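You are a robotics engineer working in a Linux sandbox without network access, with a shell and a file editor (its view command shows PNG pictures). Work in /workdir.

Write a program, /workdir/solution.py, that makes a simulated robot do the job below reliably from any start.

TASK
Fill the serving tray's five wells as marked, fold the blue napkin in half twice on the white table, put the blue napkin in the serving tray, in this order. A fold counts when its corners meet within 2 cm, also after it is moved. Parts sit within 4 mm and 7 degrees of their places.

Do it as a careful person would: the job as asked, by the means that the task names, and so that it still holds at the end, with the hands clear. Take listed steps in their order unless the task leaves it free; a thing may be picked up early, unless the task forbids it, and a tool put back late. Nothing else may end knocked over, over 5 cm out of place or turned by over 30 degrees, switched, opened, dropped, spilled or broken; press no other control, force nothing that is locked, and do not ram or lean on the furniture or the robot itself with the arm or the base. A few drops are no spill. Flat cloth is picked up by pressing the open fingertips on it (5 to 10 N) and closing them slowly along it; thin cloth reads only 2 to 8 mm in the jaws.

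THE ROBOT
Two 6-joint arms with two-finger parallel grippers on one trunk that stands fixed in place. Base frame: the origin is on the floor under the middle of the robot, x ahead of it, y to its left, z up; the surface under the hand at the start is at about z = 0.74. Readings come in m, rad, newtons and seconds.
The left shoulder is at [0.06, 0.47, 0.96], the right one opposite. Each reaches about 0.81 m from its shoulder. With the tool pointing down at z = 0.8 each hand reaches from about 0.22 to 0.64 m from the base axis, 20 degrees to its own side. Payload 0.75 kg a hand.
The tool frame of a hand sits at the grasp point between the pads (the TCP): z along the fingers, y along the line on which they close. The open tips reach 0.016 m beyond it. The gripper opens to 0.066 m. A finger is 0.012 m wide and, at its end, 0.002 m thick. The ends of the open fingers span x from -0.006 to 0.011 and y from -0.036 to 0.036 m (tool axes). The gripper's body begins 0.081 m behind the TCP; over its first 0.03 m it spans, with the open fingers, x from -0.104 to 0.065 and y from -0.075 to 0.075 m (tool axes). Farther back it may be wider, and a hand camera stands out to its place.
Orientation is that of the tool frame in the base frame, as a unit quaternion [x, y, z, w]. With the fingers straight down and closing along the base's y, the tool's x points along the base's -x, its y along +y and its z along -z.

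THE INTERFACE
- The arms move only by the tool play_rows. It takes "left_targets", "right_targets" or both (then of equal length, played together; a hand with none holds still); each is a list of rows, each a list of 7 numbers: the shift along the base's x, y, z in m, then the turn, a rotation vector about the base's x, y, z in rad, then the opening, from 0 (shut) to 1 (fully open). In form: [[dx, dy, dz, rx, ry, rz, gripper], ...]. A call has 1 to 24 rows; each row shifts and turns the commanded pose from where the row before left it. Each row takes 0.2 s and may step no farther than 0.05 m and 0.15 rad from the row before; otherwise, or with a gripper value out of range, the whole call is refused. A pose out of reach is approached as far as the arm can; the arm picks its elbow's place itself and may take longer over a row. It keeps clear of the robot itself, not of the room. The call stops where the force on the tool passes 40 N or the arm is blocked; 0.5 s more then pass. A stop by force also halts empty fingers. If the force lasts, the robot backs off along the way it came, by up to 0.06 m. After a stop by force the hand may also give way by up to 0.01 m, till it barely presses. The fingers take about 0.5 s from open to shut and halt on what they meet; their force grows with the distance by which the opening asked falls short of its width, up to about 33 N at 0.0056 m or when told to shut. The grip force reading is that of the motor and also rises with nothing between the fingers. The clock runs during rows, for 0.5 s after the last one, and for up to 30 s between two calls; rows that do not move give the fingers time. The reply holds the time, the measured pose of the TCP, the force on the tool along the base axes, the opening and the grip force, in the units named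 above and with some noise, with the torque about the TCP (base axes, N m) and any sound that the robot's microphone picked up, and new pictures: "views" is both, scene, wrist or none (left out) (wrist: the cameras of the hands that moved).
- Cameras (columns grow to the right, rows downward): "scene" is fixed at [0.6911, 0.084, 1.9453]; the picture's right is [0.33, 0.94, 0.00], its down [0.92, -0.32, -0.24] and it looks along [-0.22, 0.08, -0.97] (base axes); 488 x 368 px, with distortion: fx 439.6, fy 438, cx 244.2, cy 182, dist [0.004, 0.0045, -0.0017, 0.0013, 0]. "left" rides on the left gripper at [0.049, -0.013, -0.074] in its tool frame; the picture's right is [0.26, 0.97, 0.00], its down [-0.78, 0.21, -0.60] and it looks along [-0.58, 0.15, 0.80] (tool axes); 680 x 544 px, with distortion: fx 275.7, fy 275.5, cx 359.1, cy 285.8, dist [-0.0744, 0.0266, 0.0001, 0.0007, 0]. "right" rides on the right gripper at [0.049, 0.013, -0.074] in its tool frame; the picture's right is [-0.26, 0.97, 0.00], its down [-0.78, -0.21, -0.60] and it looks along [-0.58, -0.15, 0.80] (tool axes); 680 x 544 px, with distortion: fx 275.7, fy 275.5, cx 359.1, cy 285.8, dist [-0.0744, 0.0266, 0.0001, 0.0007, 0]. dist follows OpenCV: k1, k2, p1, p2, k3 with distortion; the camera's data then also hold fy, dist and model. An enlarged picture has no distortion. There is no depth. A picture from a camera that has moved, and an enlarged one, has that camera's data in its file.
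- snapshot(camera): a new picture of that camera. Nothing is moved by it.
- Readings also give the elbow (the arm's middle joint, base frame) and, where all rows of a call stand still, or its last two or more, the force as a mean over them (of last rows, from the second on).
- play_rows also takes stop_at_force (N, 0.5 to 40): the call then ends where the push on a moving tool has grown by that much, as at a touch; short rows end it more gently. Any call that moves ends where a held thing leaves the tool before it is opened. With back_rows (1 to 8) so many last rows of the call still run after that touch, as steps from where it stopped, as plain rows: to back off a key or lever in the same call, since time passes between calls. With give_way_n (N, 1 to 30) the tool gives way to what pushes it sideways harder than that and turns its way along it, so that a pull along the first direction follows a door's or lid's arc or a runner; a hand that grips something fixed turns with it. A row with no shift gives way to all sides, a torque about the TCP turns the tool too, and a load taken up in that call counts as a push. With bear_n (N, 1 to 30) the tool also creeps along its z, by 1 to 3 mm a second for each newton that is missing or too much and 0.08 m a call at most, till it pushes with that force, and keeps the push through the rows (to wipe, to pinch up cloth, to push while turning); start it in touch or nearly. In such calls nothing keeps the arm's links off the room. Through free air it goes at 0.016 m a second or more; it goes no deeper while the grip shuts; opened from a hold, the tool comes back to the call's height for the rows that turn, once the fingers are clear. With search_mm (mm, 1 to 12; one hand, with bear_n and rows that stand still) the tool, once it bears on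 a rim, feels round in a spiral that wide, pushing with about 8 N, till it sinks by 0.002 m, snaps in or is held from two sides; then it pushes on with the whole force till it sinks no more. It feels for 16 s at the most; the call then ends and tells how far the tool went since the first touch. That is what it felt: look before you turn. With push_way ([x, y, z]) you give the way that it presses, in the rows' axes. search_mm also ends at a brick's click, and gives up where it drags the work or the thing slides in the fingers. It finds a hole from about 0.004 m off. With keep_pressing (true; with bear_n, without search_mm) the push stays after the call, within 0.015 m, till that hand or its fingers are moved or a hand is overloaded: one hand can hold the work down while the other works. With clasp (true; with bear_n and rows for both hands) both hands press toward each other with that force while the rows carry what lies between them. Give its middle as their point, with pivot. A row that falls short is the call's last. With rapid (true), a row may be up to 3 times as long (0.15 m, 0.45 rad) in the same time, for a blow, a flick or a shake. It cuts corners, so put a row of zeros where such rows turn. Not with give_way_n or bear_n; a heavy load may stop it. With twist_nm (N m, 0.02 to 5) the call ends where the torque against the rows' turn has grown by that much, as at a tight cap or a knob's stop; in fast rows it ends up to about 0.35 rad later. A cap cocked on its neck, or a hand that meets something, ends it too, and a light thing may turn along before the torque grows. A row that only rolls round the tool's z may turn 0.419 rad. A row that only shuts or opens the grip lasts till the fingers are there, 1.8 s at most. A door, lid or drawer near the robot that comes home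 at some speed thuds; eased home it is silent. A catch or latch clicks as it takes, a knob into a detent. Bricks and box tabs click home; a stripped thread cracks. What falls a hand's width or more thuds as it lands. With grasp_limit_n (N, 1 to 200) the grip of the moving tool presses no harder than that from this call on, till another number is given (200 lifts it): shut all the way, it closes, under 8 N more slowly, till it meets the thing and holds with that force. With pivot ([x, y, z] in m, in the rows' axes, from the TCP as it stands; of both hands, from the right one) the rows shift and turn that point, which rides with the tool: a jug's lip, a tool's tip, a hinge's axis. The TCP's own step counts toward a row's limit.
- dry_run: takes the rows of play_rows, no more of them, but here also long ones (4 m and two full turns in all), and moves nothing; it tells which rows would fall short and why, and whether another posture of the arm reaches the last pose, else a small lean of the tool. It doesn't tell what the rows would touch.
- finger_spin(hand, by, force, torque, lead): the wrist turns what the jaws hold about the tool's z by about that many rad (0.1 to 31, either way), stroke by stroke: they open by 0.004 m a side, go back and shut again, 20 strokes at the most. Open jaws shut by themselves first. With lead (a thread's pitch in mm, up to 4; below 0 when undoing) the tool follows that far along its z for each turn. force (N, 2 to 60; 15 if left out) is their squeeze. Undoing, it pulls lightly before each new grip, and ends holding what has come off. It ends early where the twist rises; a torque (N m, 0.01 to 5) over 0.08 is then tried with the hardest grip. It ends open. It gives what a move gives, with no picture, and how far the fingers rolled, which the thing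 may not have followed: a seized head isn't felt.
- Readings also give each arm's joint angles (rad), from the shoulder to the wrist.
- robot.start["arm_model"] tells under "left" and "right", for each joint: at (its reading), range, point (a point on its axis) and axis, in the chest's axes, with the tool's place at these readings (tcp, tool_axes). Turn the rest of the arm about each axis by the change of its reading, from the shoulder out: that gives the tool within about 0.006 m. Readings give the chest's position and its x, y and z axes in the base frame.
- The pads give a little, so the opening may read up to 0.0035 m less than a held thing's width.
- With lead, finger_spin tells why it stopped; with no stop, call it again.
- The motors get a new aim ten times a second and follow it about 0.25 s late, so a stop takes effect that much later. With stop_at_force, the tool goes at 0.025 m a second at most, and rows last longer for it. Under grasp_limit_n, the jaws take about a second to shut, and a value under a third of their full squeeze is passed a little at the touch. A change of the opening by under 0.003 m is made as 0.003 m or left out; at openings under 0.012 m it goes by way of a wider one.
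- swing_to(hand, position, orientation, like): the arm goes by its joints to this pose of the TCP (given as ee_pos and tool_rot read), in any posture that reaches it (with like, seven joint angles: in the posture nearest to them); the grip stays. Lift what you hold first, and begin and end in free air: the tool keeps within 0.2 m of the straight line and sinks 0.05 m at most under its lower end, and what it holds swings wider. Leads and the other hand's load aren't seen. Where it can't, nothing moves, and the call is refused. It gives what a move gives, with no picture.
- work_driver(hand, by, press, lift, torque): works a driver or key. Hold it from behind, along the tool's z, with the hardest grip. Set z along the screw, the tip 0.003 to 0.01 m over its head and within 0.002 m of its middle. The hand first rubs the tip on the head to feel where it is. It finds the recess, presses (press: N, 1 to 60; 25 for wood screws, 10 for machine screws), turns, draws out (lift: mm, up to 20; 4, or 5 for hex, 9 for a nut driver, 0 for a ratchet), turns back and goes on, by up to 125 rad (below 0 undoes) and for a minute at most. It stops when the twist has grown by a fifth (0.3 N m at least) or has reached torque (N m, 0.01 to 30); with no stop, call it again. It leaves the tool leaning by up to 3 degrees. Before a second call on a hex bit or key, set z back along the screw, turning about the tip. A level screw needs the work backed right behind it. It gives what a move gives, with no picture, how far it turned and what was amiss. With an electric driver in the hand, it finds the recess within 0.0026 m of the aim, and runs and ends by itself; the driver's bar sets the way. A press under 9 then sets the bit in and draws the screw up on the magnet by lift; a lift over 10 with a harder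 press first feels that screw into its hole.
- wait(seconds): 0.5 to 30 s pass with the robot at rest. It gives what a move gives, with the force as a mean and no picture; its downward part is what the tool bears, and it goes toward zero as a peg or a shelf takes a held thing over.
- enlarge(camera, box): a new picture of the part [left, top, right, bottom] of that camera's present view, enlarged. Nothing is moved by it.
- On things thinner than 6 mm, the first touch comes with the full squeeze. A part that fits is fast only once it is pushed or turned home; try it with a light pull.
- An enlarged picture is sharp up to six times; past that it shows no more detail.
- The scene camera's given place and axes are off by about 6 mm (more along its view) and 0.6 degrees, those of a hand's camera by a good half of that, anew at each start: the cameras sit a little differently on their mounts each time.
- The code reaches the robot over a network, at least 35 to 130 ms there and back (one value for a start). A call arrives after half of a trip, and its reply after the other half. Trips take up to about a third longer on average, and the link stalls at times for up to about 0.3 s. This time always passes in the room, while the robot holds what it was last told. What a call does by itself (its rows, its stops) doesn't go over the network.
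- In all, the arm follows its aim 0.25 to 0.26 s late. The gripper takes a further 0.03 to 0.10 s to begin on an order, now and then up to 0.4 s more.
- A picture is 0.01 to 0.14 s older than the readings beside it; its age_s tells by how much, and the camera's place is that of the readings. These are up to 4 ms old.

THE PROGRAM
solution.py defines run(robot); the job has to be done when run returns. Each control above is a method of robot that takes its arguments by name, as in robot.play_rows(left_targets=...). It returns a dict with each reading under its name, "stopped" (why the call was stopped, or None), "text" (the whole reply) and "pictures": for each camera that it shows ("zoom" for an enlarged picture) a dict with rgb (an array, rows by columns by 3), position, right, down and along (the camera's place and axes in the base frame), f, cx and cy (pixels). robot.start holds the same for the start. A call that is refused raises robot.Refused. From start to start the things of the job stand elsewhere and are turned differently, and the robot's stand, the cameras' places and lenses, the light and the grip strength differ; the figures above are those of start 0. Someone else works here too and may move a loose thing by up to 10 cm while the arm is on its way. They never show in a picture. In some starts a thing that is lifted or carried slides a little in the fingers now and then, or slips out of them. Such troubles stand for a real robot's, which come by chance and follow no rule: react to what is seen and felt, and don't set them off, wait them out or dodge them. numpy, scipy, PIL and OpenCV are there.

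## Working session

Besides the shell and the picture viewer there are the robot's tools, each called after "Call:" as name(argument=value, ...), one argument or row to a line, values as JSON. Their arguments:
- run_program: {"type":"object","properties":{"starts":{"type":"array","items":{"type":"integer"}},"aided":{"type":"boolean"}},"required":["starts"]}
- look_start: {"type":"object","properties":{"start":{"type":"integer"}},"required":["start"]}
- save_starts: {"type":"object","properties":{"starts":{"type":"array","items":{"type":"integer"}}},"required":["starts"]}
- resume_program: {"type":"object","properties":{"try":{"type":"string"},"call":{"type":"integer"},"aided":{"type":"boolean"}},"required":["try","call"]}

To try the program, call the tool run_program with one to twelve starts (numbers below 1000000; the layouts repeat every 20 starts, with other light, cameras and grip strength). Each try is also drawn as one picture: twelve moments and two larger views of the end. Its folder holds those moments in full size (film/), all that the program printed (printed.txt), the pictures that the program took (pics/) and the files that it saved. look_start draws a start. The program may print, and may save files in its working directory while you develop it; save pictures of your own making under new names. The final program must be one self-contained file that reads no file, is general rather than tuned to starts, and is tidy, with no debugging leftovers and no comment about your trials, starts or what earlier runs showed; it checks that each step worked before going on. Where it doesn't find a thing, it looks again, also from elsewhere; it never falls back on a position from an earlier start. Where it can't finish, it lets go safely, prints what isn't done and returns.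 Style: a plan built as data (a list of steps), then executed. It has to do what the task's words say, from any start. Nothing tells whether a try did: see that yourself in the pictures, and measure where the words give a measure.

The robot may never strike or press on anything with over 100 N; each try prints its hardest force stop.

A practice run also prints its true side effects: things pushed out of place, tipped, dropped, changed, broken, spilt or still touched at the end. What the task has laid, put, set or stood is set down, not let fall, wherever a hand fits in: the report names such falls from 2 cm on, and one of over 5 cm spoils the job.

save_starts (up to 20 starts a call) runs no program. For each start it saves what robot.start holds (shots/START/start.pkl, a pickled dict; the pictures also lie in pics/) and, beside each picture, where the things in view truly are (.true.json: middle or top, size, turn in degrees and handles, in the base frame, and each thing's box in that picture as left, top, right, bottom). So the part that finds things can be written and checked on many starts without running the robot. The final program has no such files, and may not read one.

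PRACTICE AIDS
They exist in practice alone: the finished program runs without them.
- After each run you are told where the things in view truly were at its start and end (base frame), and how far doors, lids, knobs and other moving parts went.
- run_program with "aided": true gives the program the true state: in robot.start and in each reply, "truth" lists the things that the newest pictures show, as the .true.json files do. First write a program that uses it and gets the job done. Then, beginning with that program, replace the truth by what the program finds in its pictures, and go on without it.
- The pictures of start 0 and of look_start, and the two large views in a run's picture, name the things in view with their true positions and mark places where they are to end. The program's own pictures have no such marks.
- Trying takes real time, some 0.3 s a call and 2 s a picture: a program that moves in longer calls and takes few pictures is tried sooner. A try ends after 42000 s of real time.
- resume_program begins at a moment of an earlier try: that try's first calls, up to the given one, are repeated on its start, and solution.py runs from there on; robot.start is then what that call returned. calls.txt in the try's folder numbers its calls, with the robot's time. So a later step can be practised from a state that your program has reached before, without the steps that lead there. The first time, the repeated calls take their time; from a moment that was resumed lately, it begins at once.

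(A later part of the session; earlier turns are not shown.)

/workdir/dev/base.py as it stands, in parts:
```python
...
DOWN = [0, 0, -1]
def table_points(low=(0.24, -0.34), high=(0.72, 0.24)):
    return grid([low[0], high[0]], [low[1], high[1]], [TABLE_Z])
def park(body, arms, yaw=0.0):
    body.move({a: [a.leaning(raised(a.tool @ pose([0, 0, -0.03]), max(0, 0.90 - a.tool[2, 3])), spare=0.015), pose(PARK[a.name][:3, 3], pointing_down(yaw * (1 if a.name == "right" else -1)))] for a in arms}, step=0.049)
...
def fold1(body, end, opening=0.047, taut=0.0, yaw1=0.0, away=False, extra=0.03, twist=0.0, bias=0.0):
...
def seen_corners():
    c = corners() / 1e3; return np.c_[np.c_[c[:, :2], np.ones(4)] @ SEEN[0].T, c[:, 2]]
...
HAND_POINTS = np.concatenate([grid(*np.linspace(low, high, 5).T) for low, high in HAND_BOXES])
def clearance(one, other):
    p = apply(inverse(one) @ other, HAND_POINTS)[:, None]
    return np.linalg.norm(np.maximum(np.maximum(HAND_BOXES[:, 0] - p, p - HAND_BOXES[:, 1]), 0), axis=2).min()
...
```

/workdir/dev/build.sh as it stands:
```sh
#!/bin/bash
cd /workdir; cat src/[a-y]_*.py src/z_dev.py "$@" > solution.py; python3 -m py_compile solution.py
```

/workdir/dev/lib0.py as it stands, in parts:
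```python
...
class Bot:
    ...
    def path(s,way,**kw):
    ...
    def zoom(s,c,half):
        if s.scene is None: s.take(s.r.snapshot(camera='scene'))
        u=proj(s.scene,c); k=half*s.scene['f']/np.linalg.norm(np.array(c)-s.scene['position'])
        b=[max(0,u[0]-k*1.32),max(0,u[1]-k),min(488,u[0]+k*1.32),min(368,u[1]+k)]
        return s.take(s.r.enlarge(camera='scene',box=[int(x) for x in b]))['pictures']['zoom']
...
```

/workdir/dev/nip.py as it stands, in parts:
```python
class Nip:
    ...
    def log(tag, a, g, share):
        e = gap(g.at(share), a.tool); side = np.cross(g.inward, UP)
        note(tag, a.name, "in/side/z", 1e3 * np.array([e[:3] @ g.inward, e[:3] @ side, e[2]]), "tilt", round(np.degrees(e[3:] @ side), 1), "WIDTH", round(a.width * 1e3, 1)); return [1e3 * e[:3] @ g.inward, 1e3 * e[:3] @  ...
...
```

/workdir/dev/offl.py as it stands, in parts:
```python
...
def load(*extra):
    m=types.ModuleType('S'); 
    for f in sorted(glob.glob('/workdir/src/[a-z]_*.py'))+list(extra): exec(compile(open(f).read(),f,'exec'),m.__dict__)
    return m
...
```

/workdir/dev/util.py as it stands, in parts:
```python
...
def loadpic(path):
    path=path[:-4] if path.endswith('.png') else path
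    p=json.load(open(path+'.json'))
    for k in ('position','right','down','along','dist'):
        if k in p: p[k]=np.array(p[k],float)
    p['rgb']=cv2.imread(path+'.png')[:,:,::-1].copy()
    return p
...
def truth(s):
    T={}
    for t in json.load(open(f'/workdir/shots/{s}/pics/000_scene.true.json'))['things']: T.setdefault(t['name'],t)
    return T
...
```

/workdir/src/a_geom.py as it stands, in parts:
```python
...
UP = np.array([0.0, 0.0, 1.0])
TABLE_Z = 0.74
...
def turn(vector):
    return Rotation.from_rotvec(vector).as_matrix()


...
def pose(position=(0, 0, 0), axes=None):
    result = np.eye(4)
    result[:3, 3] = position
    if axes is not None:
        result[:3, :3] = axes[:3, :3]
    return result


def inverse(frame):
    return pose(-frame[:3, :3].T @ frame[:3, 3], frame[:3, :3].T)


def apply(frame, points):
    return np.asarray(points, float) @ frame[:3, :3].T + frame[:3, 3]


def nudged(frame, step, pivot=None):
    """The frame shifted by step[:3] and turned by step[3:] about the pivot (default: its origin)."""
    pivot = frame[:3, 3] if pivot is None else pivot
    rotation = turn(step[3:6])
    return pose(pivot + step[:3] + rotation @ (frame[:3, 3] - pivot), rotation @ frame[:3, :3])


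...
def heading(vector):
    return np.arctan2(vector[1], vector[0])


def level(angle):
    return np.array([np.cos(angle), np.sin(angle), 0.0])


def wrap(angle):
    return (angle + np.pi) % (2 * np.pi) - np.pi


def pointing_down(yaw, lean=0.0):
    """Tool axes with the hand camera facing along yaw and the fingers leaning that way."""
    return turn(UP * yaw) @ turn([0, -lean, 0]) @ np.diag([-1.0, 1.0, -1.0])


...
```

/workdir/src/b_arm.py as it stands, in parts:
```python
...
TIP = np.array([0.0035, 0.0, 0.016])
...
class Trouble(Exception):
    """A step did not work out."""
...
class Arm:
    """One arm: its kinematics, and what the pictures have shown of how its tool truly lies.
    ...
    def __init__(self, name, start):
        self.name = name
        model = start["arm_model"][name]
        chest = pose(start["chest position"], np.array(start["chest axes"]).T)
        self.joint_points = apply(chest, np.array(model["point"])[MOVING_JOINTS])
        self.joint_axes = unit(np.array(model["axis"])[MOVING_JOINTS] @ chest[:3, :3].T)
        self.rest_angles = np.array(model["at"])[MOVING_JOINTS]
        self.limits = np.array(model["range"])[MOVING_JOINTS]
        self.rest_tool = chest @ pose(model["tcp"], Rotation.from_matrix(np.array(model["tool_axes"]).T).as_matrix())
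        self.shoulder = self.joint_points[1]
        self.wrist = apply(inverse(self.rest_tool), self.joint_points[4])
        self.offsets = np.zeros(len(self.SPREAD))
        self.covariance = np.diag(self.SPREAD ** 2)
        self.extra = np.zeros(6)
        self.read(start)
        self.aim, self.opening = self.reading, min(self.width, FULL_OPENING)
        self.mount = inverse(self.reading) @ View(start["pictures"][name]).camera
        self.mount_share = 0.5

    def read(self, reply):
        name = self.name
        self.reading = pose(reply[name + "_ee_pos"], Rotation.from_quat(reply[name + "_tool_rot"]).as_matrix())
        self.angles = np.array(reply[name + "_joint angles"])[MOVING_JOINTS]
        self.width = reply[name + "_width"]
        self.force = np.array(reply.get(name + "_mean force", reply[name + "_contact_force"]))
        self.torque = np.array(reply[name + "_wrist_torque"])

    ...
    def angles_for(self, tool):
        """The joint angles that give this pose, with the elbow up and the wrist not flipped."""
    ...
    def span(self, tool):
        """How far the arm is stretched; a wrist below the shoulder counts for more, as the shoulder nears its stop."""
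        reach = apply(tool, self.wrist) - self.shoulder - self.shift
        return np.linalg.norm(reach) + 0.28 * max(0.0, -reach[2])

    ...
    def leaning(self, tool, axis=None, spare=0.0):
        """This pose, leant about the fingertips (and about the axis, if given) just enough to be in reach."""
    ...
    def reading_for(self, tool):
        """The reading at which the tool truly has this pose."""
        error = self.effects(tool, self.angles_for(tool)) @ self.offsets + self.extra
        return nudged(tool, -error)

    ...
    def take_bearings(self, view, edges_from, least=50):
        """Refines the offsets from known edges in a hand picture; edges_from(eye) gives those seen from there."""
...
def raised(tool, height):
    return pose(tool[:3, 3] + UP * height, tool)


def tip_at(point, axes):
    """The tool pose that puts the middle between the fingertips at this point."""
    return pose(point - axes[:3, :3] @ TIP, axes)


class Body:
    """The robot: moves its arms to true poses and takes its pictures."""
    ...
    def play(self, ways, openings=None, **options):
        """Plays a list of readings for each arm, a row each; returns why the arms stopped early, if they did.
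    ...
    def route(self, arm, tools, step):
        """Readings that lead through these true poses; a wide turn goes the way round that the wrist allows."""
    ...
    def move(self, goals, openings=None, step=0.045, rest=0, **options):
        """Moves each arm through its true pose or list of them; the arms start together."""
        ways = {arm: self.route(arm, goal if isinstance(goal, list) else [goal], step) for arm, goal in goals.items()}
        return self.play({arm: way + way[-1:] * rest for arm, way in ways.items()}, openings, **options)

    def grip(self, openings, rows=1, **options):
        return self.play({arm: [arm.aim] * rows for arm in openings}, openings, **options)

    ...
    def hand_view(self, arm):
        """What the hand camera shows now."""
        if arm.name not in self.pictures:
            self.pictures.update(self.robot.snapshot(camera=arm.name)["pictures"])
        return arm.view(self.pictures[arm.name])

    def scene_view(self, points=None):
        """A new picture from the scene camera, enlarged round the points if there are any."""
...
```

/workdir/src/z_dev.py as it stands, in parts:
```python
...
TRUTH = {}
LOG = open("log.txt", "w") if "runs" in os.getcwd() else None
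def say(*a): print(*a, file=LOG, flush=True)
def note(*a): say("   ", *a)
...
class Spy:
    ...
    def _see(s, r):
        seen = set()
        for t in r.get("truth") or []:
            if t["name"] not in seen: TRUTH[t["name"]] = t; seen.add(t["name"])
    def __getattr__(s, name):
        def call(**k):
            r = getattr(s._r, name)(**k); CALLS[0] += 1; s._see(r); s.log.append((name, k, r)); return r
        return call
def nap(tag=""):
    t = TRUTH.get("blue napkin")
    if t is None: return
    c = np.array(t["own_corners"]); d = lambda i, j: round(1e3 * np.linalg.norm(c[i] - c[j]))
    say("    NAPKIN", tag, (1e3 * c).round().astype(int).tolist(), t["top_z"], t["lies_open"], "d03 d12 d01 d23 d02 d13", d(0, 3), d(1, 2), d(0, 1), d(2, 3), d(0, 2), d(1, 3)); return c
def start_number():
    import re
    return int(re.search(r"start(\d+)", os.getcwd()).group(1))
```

```bash
cd /workdir && df -h /workdir | tail -1 && python3 - <<'E'
import re
p='src/z_dev.py'; s=open(p).read()
s=s.replace('''s._see(r); s.log.append((name, k, r)); return r''','''s._see(r)
            if LOG: pickle.dump((name, k, {a: b for a, b in r.items() if a != "pictures"}), open("calls.pkl", "ab"))
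            return r''')
open(p,'w').write(s)
p='src/b_arm.py'; s=open(p).read()
s=s.replace('''        self.name = name
        model =''','''        self.name, self.hand = name, 1 if name == "right" else -1
        model =''')
open(p,'w').write(s)
E
cat > dev/scoop.py <<'E'
def dustpan(arm, tip, way, lean, opening):
    """rear fingertip at tip; the fingers lean so that they point along the heading way"""
    ahead = level(way); tilt = turn(np.cross(ahead, UP) * lean)
    return tip_at(tip + tilt @ ahead * opening / 2, tilt @ pointing_down(way + arm.hand * np.pi / 2))
def rear_tip(arm, tool=None, width=None):
    tool = arm.tool if tool is None else tool
    return apply(tool, TIP + [0, arm.hand * (arm.width if width is None else width) / 2, 0])
def border(outline, point, outward, width=0.008):
    """the outline's outermost place on the line through point along outward"""
    offsets = outline - point; near = abs(offsets @ np.cross(UP, outward)) < width; reach = offsets[near] @ outward
    return point + outward * np.median(reach[reach > reach.max() - 0.006])
def end_frame(outline, along, length=0.11):
    """frame at the far corner of the end that along points to: y along, x across"""
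    for _ in range(2):
        part = outline[outline @ along > (outline @ along).max() - length]
        box = cv2.boxPoints(cv2.minAreaRect(part[:, :2].astype(np.float32))); along = level(heading(along) + wrap(4 * (heading(box[1] - box[0]) - heading(along))) / 4)
    return along
def state(tag, arm, goal, axes):
    say("AT", tag, "tip off", 1e3 * axes @ (rear_tip(arm) - goal), "corners", (1e3 * (seen_corners() - rear_tip(arm) * [1, 1, 0] - UP * TABLE_Z) @ axes.T).round().astype(int).tolist(), "top", TRUTH["blue napkin"]["top_z"], "w", round(1e3 * arm.width, 1))
def glide(body, arm, tools, step, opening=None, force=None):
    way = body.route(arm, tools, step); way += way[-1:]
    if force: way[-1] = way[-1] @ pose([0.001, 0, 0])
    body.play({arm: way}, None if opening is None else {arm: opening}, views="wrist", **(dict(bear_n=force, push_way=DOWN) if force else {}))
def scoop(body, arm, c, v, via):
    frame, sides = c.box(); across, inward = frame[:3, 0], frame[:3, 1] * arm.hand; axes = np.array([across, inward, UP]); lean, w = np.radians(v["lean"]), v["opening"]
    middle = frame[:3, 3]; nose = border(c.outline, middle, -across); side = border(c.outline, nose + 0.03 * across, -inward)
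    nose = border(c.outline, side + inward * v["entry"], -across) + UP * 0.0016; way = heading(across)
    far = (c.outline[(c.outline - side) @ inward < 0.05] - nose) @ across; width = far.max(); note("nose", 1e3 * nose, "side", 1e3 * side, "width", 1e3 * width)
    body.move({arm: via + [dustpan(arm, nose + 0.02 * across + UP * 0.07, way, lean, w)]}, {arm: w}, rest=1, views="wrist")
    arm.take_bearings(body.hand_view(arm), lambda eye: c.edges)
    start = nose - 0.016 * across
    for h in (0.03, 0.014):
        glide(body, arm, [dustpan(arm, start + UP * h, way, lean, w)], 0.02); state("hover", arm, start, axes); arm.aim = arm.reading
    body.grip({arm: w}, rows=8, bear_n=v["force"], push_way=DOWN, views="wrist"); state("down", arm, start, axes)
    def low(p): return p * [1, 1, 0] + UP * rear_tip(arm)[2]
    for d in (0.006, v["under"]):
        glide(body, arm, [dustpan(arm, low(nose + d * across), way, lean, w)], v["step"], force=v["force"]); state("in", arm, nose + d * across, axes)
    def along(a): return border(c.outline, nose + a * across, -inward, 0.012) + inward * (v["depth"] + v["hidden"] * a / 0.18)
    first, turned = nose + v["under"] * across, way + arm.hand * np.pi / 2
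    glide(body, arm, [dustpan(arm, low(first + s * (along(0.04) - first)), way + s * (turned - way), lean, w) for s in np.linspace(0, 1, 7)[1:]], 0.01, force=v["force"]); state("turned", arm, along(0.04), axes)
    stops = np.linspace(0.04, width - v["from"], 7)[1:]
    for part in (stops[:3], stops[3:]):
        glide(body, arm, [dustpan(arm, low(along(a)), turned, lean, w) for a in part], v["slide"], force=v["force"]); state("slid", arm, along(part[-1]), axes)
    spot = rear_tip(arm); widths = list(np.linspace(w, 0.013, 5)[1:]) + [0.0] * 3; shares = [0.3, 0.55, 0.8, 1, 1, 1, 1]
    tools = [dustpan(arm, spot + UP * 0.007 * s, turned, lean + s * (np.radians(45) - lean), x) for s, x in zip(shares, widths)]
    body.play({arm: [arm.reading_for(t) @ pose([0.001 * (i % 2), 0, 0]) for i, t in enumerate(tools)]}, {arm: widths}, views="wrist"); state("shut", arm, spot, axes)
    return spot * [1, 1, 0] + UP * TABLE_Z, across, inward
def let_go(body, arm, outward, opening=0.046):
    widths = [0.014, 0.025, 0.036, opening]
    body.play({arm: [nudged(arm.aim, np.r_[outward * (x / 2 + 0.003), 0, 0, 0]) for x in widths]}, {arm: widths}, views="wrist"); nap("opened")
    body.move({arm: [arm.leaning(raised(arm.tool, h), spare=0.004) for h in (0.03, 0.08)]}, step=0.02, views="wrist")
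def spread(tag, along):
    c = seen_corners() * 1e3; w = np.linalg.norm(c[:, None] - c, axis=2).max(); axes = np.array([along, np.cross(along, UP), UP])
    say("SPREAD", tag, round(w), ((c - c.mean(0) * [1, 1, 0] - [0, 0, 740]) @ axes.T).round().astype(int).tolist()); return w
def held(arm, which):
    c = seen_corners()[which]; say("HELD", (1e3 * (apply(inverse(arm.tool), c) - TIP)).round().astype(int).tolist(), "w", round(1e3 * arm.width, 1))
    return arm.width > 0.0008 and (np.linalg.norm(c - rear_tip(arm), axis=1) < 0.11).all() and (c[:, 2] > TABLE_Z + 0.01).all()
def fold2(body, v):
    R = body.right
    for attempt in range(2):
        park(body, (body.left, R) if attempt == 0 else (R,), 0.8); c = look(body, "fold1", TABLE_Z + 0.0035, table_points((0.26, -0.32), (0.6, 0.18))); before = seen_corners()
        spot, across, along = scoop(body, R, c, v, [pose([0.38, -0.26, 0.92], pointing_down(1.3))]); way = heading(along)
        offset = before[[1, 2]].mean(0) - spot; e, d = offset @ across, -offset @ along; note("corner across, depth", 1e3 * e, 1e3 * d)
        def at(s, h, lean): return R.leaning(dustpan(R, spot + along * s + UP * h, way, np.radians(lean), 0), spare=0.008)
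        body.move({R: [at(0, 0.04, 40), at(-0.015, 0.09, 30)]}, step=0.02, rest=1, views="wrist")
        if held(R, [1, 2]): break
        body.move({R: at(0, 0.012, 20)}, step=0.02); let_go(body, R, -along); v = {**v, **v["retry"]}
    else: raise Trouble("no flat grip")
    body.move({R: [at(-0.06, 0.17, 15), at(-0.075, 0.215, 10)]}, step=0.025, rest=1, views="wrist"); held(R, [1, 2])
    body.move({R: [at(-0.02, 0.19, 5), at(0.02, 0.16, 0)]}, step=0.025, rest=1, views="both")
    c = look(body, "drawn", TABLE_Z + 0.0035, table_points((0.26, -0.32), (0.6, 0.18))); along = end_frame(c.outline, along); across = np.cross(along, UP); way = heading(along); note("heading", np.degrees(way))
    def goal(): return (seen_corners()[[0, 3]].mean(0) - e * across - (d + v["extra"]) * along) * [1, 1, 0] + UP * TABLE_Z
    spot = goal(); note("goal", 1e3 * spot)
    body.move({R: [at(-0.075, 0.12, 0), at(-0.03, 0.065, v["last"] / 2), at(-0.012, 0.035, v["last"])]}, step=0.018, rest=1, views="both"); spread("low", along); R.aim = R.reading; spot = goal()
    body.move({R: at(0, 0.009, v["last"])}, step=0.01, rest=2, views="wrist"); R.aim = R.reading; state("laid", R, spot, np.array([across, along, UP])); spread("laid", along)
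    let_go(body, R, along); park(body, (R,), 0.8)
    c = look(body, "fold2", TABLE_Z + 0.006, table_points((0.26, -0.32), (0.6, 0.1))); spread("fold2", along); return c
def transport(body, c, v):
    L = body.left
    for attempt in range(2):
        spot, across, inward = scoop(body, L, c, v, [pose([0.38, 0.1, 0.94], pointing_down(-1.3))]); way = heading(inward); spread("shut", -inward)
        def at(s, h, lean): return L.leaning(dustpan(L, spot + level(way) * s + UP * h, way, np.radians(lean), 0), spare=0.008)
        body.move({L: [at(0, 0.04, 40), at(0.0, 0.09, 30)]}, step=0.02, rest=1, views="wrist")
        if held(L, [0, 1, 2, 3]): break
        body.move({L: at(0, 0.012, 20)}, step=0.02); let_go(body, L, -inward); park(body, (L,), 0.8); v = {**v, **v["retry"]}
        c = look(body, "again", TABLE_Z + 0.006, table_points((0.26, -0.32), (0.6, 0.1))); spread("again", -inward)
    else: raise Trouble("no flat grip on four")
    body.move({L: [at(0.01, 0.2, 10), at(0.0, 0.27, 0)]}, step=0.03, rest=1, views="both"); held(L, [0, 1, 2, 3])
    spot, way = np.array([0.33, 0.05, TABLE_Z]) + L.shift * [1, 1, 0], np.radians(-30)
    body.move({L: at(0.2, 0.25, 0)}, step=0.03, rest=1, views="both"); body.scene_view(table_points((0.3, -0.2), (0.6, 0.2)))
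    body.move({L: [at(0.19, 0.2, 0), at(0.1, 0.1, 10), at(0.025, 0.022, 15), at(0, 0.008, 10)]}, step=0.018, rest=1, views="both"); L.aim = L.reading; spread("laid", -level(way))
    let_go(body, L, -level(way)); park(body, (L,), 0.8)
    look(body, "moved", TABLE_Z + 0.006, table_points((0.26, -0.2), (0.6, 0.2))); spread("moved", -level(way))
E
cat > dev/e10.py <<'E'
STARTS = [0, 1, 2, 3, 4, 5, 8, 9, 10, 11, 15, 18]
def trial(robot):
    s = start_number(); body = Body(Spy(robot)); k = STARTS.index(s)
    v = {"lean": (57, 50)[k % 2], "opening": 0.055, "force": (2, 4)[k // 2 % 2], "entry": (0.030, 0.045, 0.022)[k % 3], "under": (0.026, 0.018)[k // 6], "step": (0.005, 0.01)[k // 4 % 2], "slide": (0.009, 0.018)[k // 3 % 2],
         "depth": (0.016, 0.024, 0.02)[k // 4], "hidden": 0.009, "from": (0.05, 0.08, 0.065)[k % 3], "extra": 0.003, "last": (0, -10)[k // 2 % 2]}
    v["retry"] = {"lean": 107 - v["lean"], "force": 6, "depth": 0.03, "under": 0.032, "entry": 0.035}
    say("VARIANT", v)
    fold1(body, (0.357, -0.055))
    c = fold2(body, v)
    transport(body, c, {**v, "hidden": 0.003, "opening": 0.062, "from": 0.048, "depth": v["depth"] + 0.004})
E
cat > dev/fake.py <<'E'
"""kinematic stand-in for the robot: checks code paths, reach and clearances"""
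import sys, numpy as np, offl, util, cv2
class Fake:
    class Refused(Exception): pass
    def __init__(s, S, n, zooms=()):
        s.S = S; s.start = offl.start(n); s.arms = {h: S.Arm(h, s.start) for h in S.HANDS}; s.cmd = {h: a.reading for h, a in s.arms.items()}; s.w = {h: 0.066 for h in S.HANDS}; s.t = 0; s.zooms = list(zooms); s.n = 0
    def reply(s, pictures={}):
        r = dict(t=s.t, text="", stopped=None, pictures=pictures)
        for h, a in s.arms.items():
            q = a.angles_for(s.cmd[h]); r.update({h + "_ee_pos": s.cmd[h][:3, 3], h + "_tool_rot": s.S.Rotation.from_matrix(s.cmd[h][:3, :3]).as_quat(), h + "_joint angles": np.insert(q, 2, 0), h + "_width": max(s.w[h], 0.002), h + "_contact_force": [0, 0, 0], h + "_wrist_torque": [0, 0, 0]})
        return r
    def play_rows(s, views=None, bear_n=None, **k):
        S = s.S; s.n += 1; warn = {}
        n = max(len(k.get(h + "_targets", [])) for h in S.HANDS); assert 1 <= n <= 24
        for i in range(n):
            for h, a in s.arms.items():
                if h + "_targets" not in k: continue
                row = np.array(k[h + "_targets"][i]); assert np.linalg.norm(row[:3]) <= 0.05 and np.linalg.norm(row[3:6]) <= 0.15
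                s.cmd[h] = t = S.nudged(s.cmd[h], row[:6]); s.w[h] = row[6] * 0.066
                tips = S.apply(t, S.TIP + np.array([[0, -0.5, 0], [0, 0.5, 0]]) * s.w[h])
                if bear_n: s.cmd[h] = t = S.raised(t, max(-0.004, 0.741 - tips[:, 2].min()))
                p = S.apply(t, S.HAND_POINTS[:500]); q = a.angles_for(t)
                for name, bad in (("span", a.span(t) - S.LONGEST_SPAN), ("joints", max((a.limits[:, 0] + 0.08 - q).max(), (q - a.limits[:, 1] + 0.08).max())), ("plate", np.minimum(0.192 - p[:, 0], 0.84 - p[:, 2]).max()), ("table", 0.745 - p[:, 2].min()), ("singular", 0.15 - abs(q[4]))):
                    if bad > 0: warn[h, name] = max(warn.get((h, name), 0), round(bad, 3))
            c = S.clearance(s.cmd["left"], s.cmd["right"])
            if c < 0.045: warn["hands"] = min(warn.get("hands", 1), round(c, 3))
        s.t += 0.5 + 0.2 * n
        if warn: print("WARN call", s.n, warn)
        return s.reply({h: s.start["pictures"][h] for h in S.HANDS})
    def snapshot(s, camera): s.n += 1; return s.reply({camera: s.start["pictures"][camera]})
    def enlarge(s, camera, box):
        s.n += 1; z = s.zooms.pop(0) if len(s.zooms) > 1 else s.zooms[0]; z, shift = z if isinstance(z, tuple) else (z, (0, 0))
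        p = util.loadpic(z); p["position"] = p["position"] + [*shift, 0]; return s.reply({"zoom": p})
E
ls runs/019_start0/pics/*zoom.png runs/018_start3/pics/*zoom.png; grep 'seen' runs/018_start3/log.txt
cat > dev/t12.py <<'E'
import sys; sys.path.insert(0,'dev')
import numpy as np, offl, fake, util
S=offl.load('dev/base.py','dev/scoop.py','dev/e10.py')
S.Arm.take_bearings=lambda *a,**k: True; S.start_number=lambda:int(sys.argv[1]); S.held=lambda *a:True
Z='runs/019_start0/pics/'
import glob; z=sorted(glob.glob(Z+'*zoom.png'))
f=fake.Fake(S,0,[z[0],(z[1],(0.015,0.01)),(z[1],(0.015,-0.15)),(sorted(glob.glob('runs/018_start3/pics/*zoom.png'))[-1],(0.07,-0.06))])
S.TRUTH['blue napkin']=util.truth(0)['blue napkin']
look=S.look
def look2(body,tag,*a):
    c=look(body,tag,*a); T=S.TRUTH['blue napkin']
    if tag=='fold1': T['own_corners']=[[.53,.134,.741],[.53,-.229,.741],[.53,-.238,.741],[.53,.126,.741]]
    if tag=='drawn': T['own_corners']=[[.53,-.03,.741],[.53,-.229,.9],[.53,-.238,.9],[.53,-.04,.741]]
    return c
S.look=look2; S.trace=lambda b,r,p: print(f.n,round(r['t'],1),[(a.name,(1e3*S.rear_tip(a)).round(),np.degrees(a.angles).round()) for a in p])
S.say=lambda *a:None if a[0] in('AT','SPREAD') or 'NAPKIN' in a[0] else print(*a)
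S.trial(f)
E
python3 dev/t12.py 0 2>&1 | sed 's/array//g' | cut -c1-200
```

```text
/dev/vda        252G  4.6G   77G   6% /
runs/018_start3/pics/002_zoom.png
runs/018_start3/pics/018_zoom.png
runs/018_start3/pics/051_zoom.png
runs/018_start3/pics/071_zoom.png
runs/019_start0/pics/002_zoom.png
runs/019_start0/pics/020_zoom.png
runs/019_start0/pics/095_zoom.png
    seen [488.9 -30.3] -1.4 [374.1 370.8] 0.992 36
    seen [380.5 -94.3] -0.8 [185.7 377.1] 0.5 15
    seen [333.7 -75.1] 9.7 [193.6 197.3] 0.267 5
VARIANT {'lean': 57, 'opening': 0.055, 'force': 2, 'entry': 0.03, 'under': 0.026, 'step': 0.005, 'slide': 0.009, 'depth': 0.016, 'hidden': 0.009, 'from': 0.05, 'extra': 0.003, 'last': 0, 'retry': {'le
1 3.1 [('left', ([214., 540., 984.]), ([-27., -29., 129.,  -0.,  80., -72.])), ('right', ([ 214., -480.,  984.]), ([ -9., -33., 132.,  -0.,  82., -55.]))]
    seen [436.6 -32.8] -0.6 [374.7 374.6] 1.006 36
    truth map residual [-1.5  0.5  1.5  0.5 -0.5 -0.5  0.5 -0.5]
3 6.2 [('left', ([408., 129., 821.]), ([ 43.,  38.,  76.,  -0.,  66., -47.])), ('right', ([ 408., -199.,  821.]), ([ 36.,  30.,  90.,  -0.,  60., -54.]))]
4 7.9 [('left', ([406., 131., 754.]), ([ 43.,  45.,  78.,  -0.,  58., -47.])), ('right', ([ 406., -201.,  754.]), ([ 36.,  38.,  92.,  -0.,  51., -54.]))]
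    settle left [0. 0. 0.] [-0.  0. -0.]
    settle right [0. 0. 0.] [0. 0. 0.]
5 10.4 [('left', ([406., 131., 742.]), ([ 43.,  46.,  78.,  -0.,  57., -47.])), ('right', ([ 406., -201.,  742.]), ([ 36.,  39.,  92.,  -0.,  50., -54.]))]
    pressed left [-2.2  2.1 -0.3] [0.6 0.7 0. ]
    pressed right [-2.5 -1.8 -0.2] [-0.5  0.7 -0. ]
6 13.9 [('left', ([428., 132., 741.]), ([ 43.,  46.,  78.,  -0.,  57., -47.])), ('right', ([ 428., -202.,  741.]), ([ 36.,  39.,  92.,  -0.,  50., -54.]))]
    closed left [-2.2  3.1 -0.5] [0.6 0.7 0. ] WIDTH 2.0
    closed right [-2.5 -2.8 -0.5] [-0.5  0.7 -0. ] WIDTH 2.0
7 15.2 [('left', ([428., 132., 781.]), ([ 43.,  42.,  77.,  -0.,  62., -47.])), ('right', ([ 428., -202.,  781.]), ([ 36.,  35.,  91.,  -0.,  55., -54.]))]
8 18.9 [('left', ([572., 109., 919.]), ([ 37.,  44.,  49.,  -6.,  66., -51.])), ('right', ([ 572., -219.,  919.]), ([ 28.,  42.,  50.,  -4.,  81., -62.]))]
9 22.8 [('left', ([356., 109., 745.]), ([ 57.,  36.,  99., -20.,  38., -18.])), ('right', ([ 356., -219.,  745.]), ([ 47.,  26., 120., -26.,  25., -21.]))]
10 23.7 [('left', ([356., 109., 753.]), ([ 57.,  35.,  99., -20.,  39., -19.])), ('right', ([ 356., -219.,  753.]), ([ 47.,  25., 121., -25.,  27., -22.]))]
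11 24.4 [('left', ([347., 109., 751.]), ([ 57.,  35.,  99., -20.,  39., -19.])), ('right', ([ 347., -219.,  751.]), ([ 47.,  25., 121., -25.,  27., -22.]))]
12 26.7 [('left', ([327., 109., 841.]), ([ 53.,  28.,  90.,  -0.,  62., -37.])), ('right', ([ 327., -219.,  841.]), ([ 43.,  15., 111.,  -0.,  54., -47.]))]
13 29.6 [('left', ([230., 556., 984.]), ([-27., -29., 129.,  -0.,  80., -72.])), ('right', ([ 230., -496.,  984.]), ([ -9., -33., 132.,  -0.,  82., -55.]))]
    seen [437.7 -56.5] -0.2 [192.5 377.5] 0.516 18
    nose [ 341.  -213.9  741.6] side [ 375.4 -244.   740. ] width 183.99739519580734
15 33.3 [('right', ([ 361., -214.,  812.]), ([ 63.,  20., 133., -98.,  49.,  58.]))]
16 34.6 [('right', ([ 325., -214.,  772.]), ([ 69.,  27., 136., -99.,  53.,  70.]))]
17 35.5 [('right', ([ 325., -214.,  756.]), ([  69.,   31.,  135., -101.,   53.,   73.]))]
WARN call 18 {('right', 'plate'): np.float64(0.003)}
18 37.6 [('right', ([ 325., -214.,  741.]), ([  69.,   34.,  134., -103.,   54.,   76.]))]
WARN call 19 {('right', 'plate'): np.float64(0.003)}
19 39.3 [('right', ([ 347., -215.,  741.]), ([  65.,   34.,  133., -106.,   52.,   75.]))]
20 41.0 [('right', ([ 367., -215.,  741.]), ([  61.,   35.,  131., -109.,   51.,   74.]))]
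WARN call 21 {('right', 'joints'): np.float64(1.69)}
21 44.1 [('right', ([ 382., -225.,  741.]), ([  14.,   37.,  124.,   91.,   54., -247.]))]
WARN call 22 {('right', 'joints'): np.float64(1.306)}
22 46.0 [('right', ([ 429., -221.,  741.]), ([  13.,   40.,  113.,   85.,   55., -238.]))]
WARN call 23 {('right', 'joints'): np.float64(1.155)}
23 47.9 [('right', ([ 476., -218.,  741.]), ([  12.,   45.,  101.,   79.,   57., -229.]))]
WARN call 24 {('right', 'joints'): np.float64(0.976)}
24 49.8 [('right', ([ 476., -219.,  747.]), ([  14.,   42.,  101.,   68.,   48., -219.]))]
    corner across, depth 46.041207516777774 29.75284989881061
WARN call 25 {('right', 'joints'): np.float64(0.752)}
25 51.5 [('right', ([ 476., -234.,  829.]), ([  17.,   28.,   99.,   38.,   50., -187.]))]
WARN call 26 {('right', 'joints'): np.float64(0.183)}
26 53.4 [('right', ([ 476., -294.,  955.]), ([  19.,   16.,   86.,   10.,   75., -164.]))]
27 55.3 [('right', ([ 476., -199.,  900.]), ([  33.,   30.,   74.,   -0.,   76., -146.]))]
    seen [ 437.7 -216.5] -0.2 [192.5 377.5] 0.516 18
    heading 92.2025832386892
    goal [477.3 -83.1 740. ]
29 58.0 [('right', ([478., -96., 775.]), ([  42.,   53.,   56.,   -0.,   70., -140.]))]
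30 59.5 [('right', ([477., -84., 749.]), ([  43.,   58.,   53.,   -0.,   69., -139.]))]
31 60.8 [('right', ([477., -80., 749.]), ([  45.,   63.,   42.,   -0.,   75., -137.]))]
32 62.3 [('right', ([477., -80., 828.]), ([  45.,   54.,   44.,   -0.,   80., -137.]))]
33 66.8 [('right', ([ 221., -486.,  984.]), ([ -9., -33., 132.,  -0.,  82., -55.]))]
    seen [ 403.9 -134.6] 9.7 [193.4 197.8] 0.267 5
    nose [302.  -83.1 741.6] side [333.8 -47.2 740. ] width 183.90808284584332
WARN call 35 {('left', 'span'): np.float64(0.005), ('left', 'joints'): np.float64(0.01)}
35 71.3 [('left', ([322., -80., 812.]), ([ 80.,  66.,  38., -58.,  82.,  12.]))]
WARN call 36 {('left', 'span'): np.float64(0.019), ('left', 'joints'): np.float64(0.097), ('left', 'plate'): np.float64(0.028)}
36 72.6 [('left', ([286., -86., 772.]), ([ 84.,  71.,  36., -57.,  84.,  16.]))]
WARN call 37 {('left', 'span'): np.float64(0.024), ('left', 'joints'): np.float64(0.135), ('left', 'plate'): np.float64(0.028)}
37 73.5 [('left', ([286., -86., 756.]), ([ 84.,  73.,  35., -57.,  83.,  17.]))]
WARN call 38 {('left', 'span'): np.float64(0.03), ('left', 'joints'): np.float64(0.173), ('left', 'plate'): np.float64(0.028)}
38 75.6 [('left', ([286., -86., 741.]), ([ 84.,  75.,  33., -58.,  83.,  17.]))]
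WARN call 39 {('left', 'span'): np.float64(0.03), ('left', 'joints'): np.float64(0.171), ('left', 'plate'): np.float64(0.024)}
39 77.3 [('left', ([308., -81., 741.]), ([ 82.,  74.,  35., -58.,  81.,  17.]))]
WARN call 40 {('left', 'span'): np.float64(0.029), ('left', 'joints'): np.float64(0.166), ('left', 'plate'): np.float64(0.006)}
40 79.0 [('left', ([327., -78., 741.]), ([ 80.,  74.,  35., -59.,  79.,  16.]))]
WARN call 41 {('left', 'span'): np.float64(0.007), ('left', 'joints'): np.float64(1.095), ('left', 'plate'): np.float64(0.015)}
41 82.1 [('left', ([341., -67., 741.]), ([  56.,   48.,   93.,  127.,   25., -233.]))]
WARN call 42 {('left', 'joints'): np.float64(1.058)}
42 84.0 [('left', ([388., -60., 741.]), ([  51.,   51.,   86.,  112.,   26., -221.]))]
WARN call 43 {('left', 'joints'): np.float64(0.855)}
43 85.9 [('left', ([436., -53., 741.]), ([  46.,   54.,   78.,   98.,   28., -209.]))]
WARN call 44 {('left', 'joints'): np.float64(0.512)}
44 87.8 [('left', ([436., -53., 747.]), ([  47.,   54.,   75.,   66.,   25., -178.]))]
45 89.5 [('left', ([436., -52., 829.]), ([  50.,   48.,   61.,   21.,   46., -132.]))]
46 91.6 [('left', ([ 436.,  -52., 1010.]), ([  55.,   37.,   47.,   -0.,   64., -116.]))]
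47 93.7 [('left', ([502., -50., 989.]), ([ 50.,  42.,  47.,  -0.,  51., -70.]))]
49 98.4 [('left', ([329.,  50., 748.]), ([ 60.,  40.,  90.,  -7.,  42., -55.]))]
50 99.7 [('left', ([288.,  74., 744.]), ([ 61.,  37.,  97.,  -8.,  39., -52.]))]
51 101.2 [('left', ([288.,  74., 824.]), ([ 61.,  27.,  94.,  -7.,  50., -55.]))]
52 104.3 [('left', ([221., 546., 984.]), ([-27., -29., 129.,  -0.,  80., -72.]))]
    seen [ 403.9 -134.6] 9.7 [193.4 197.8] 0.267 5
```

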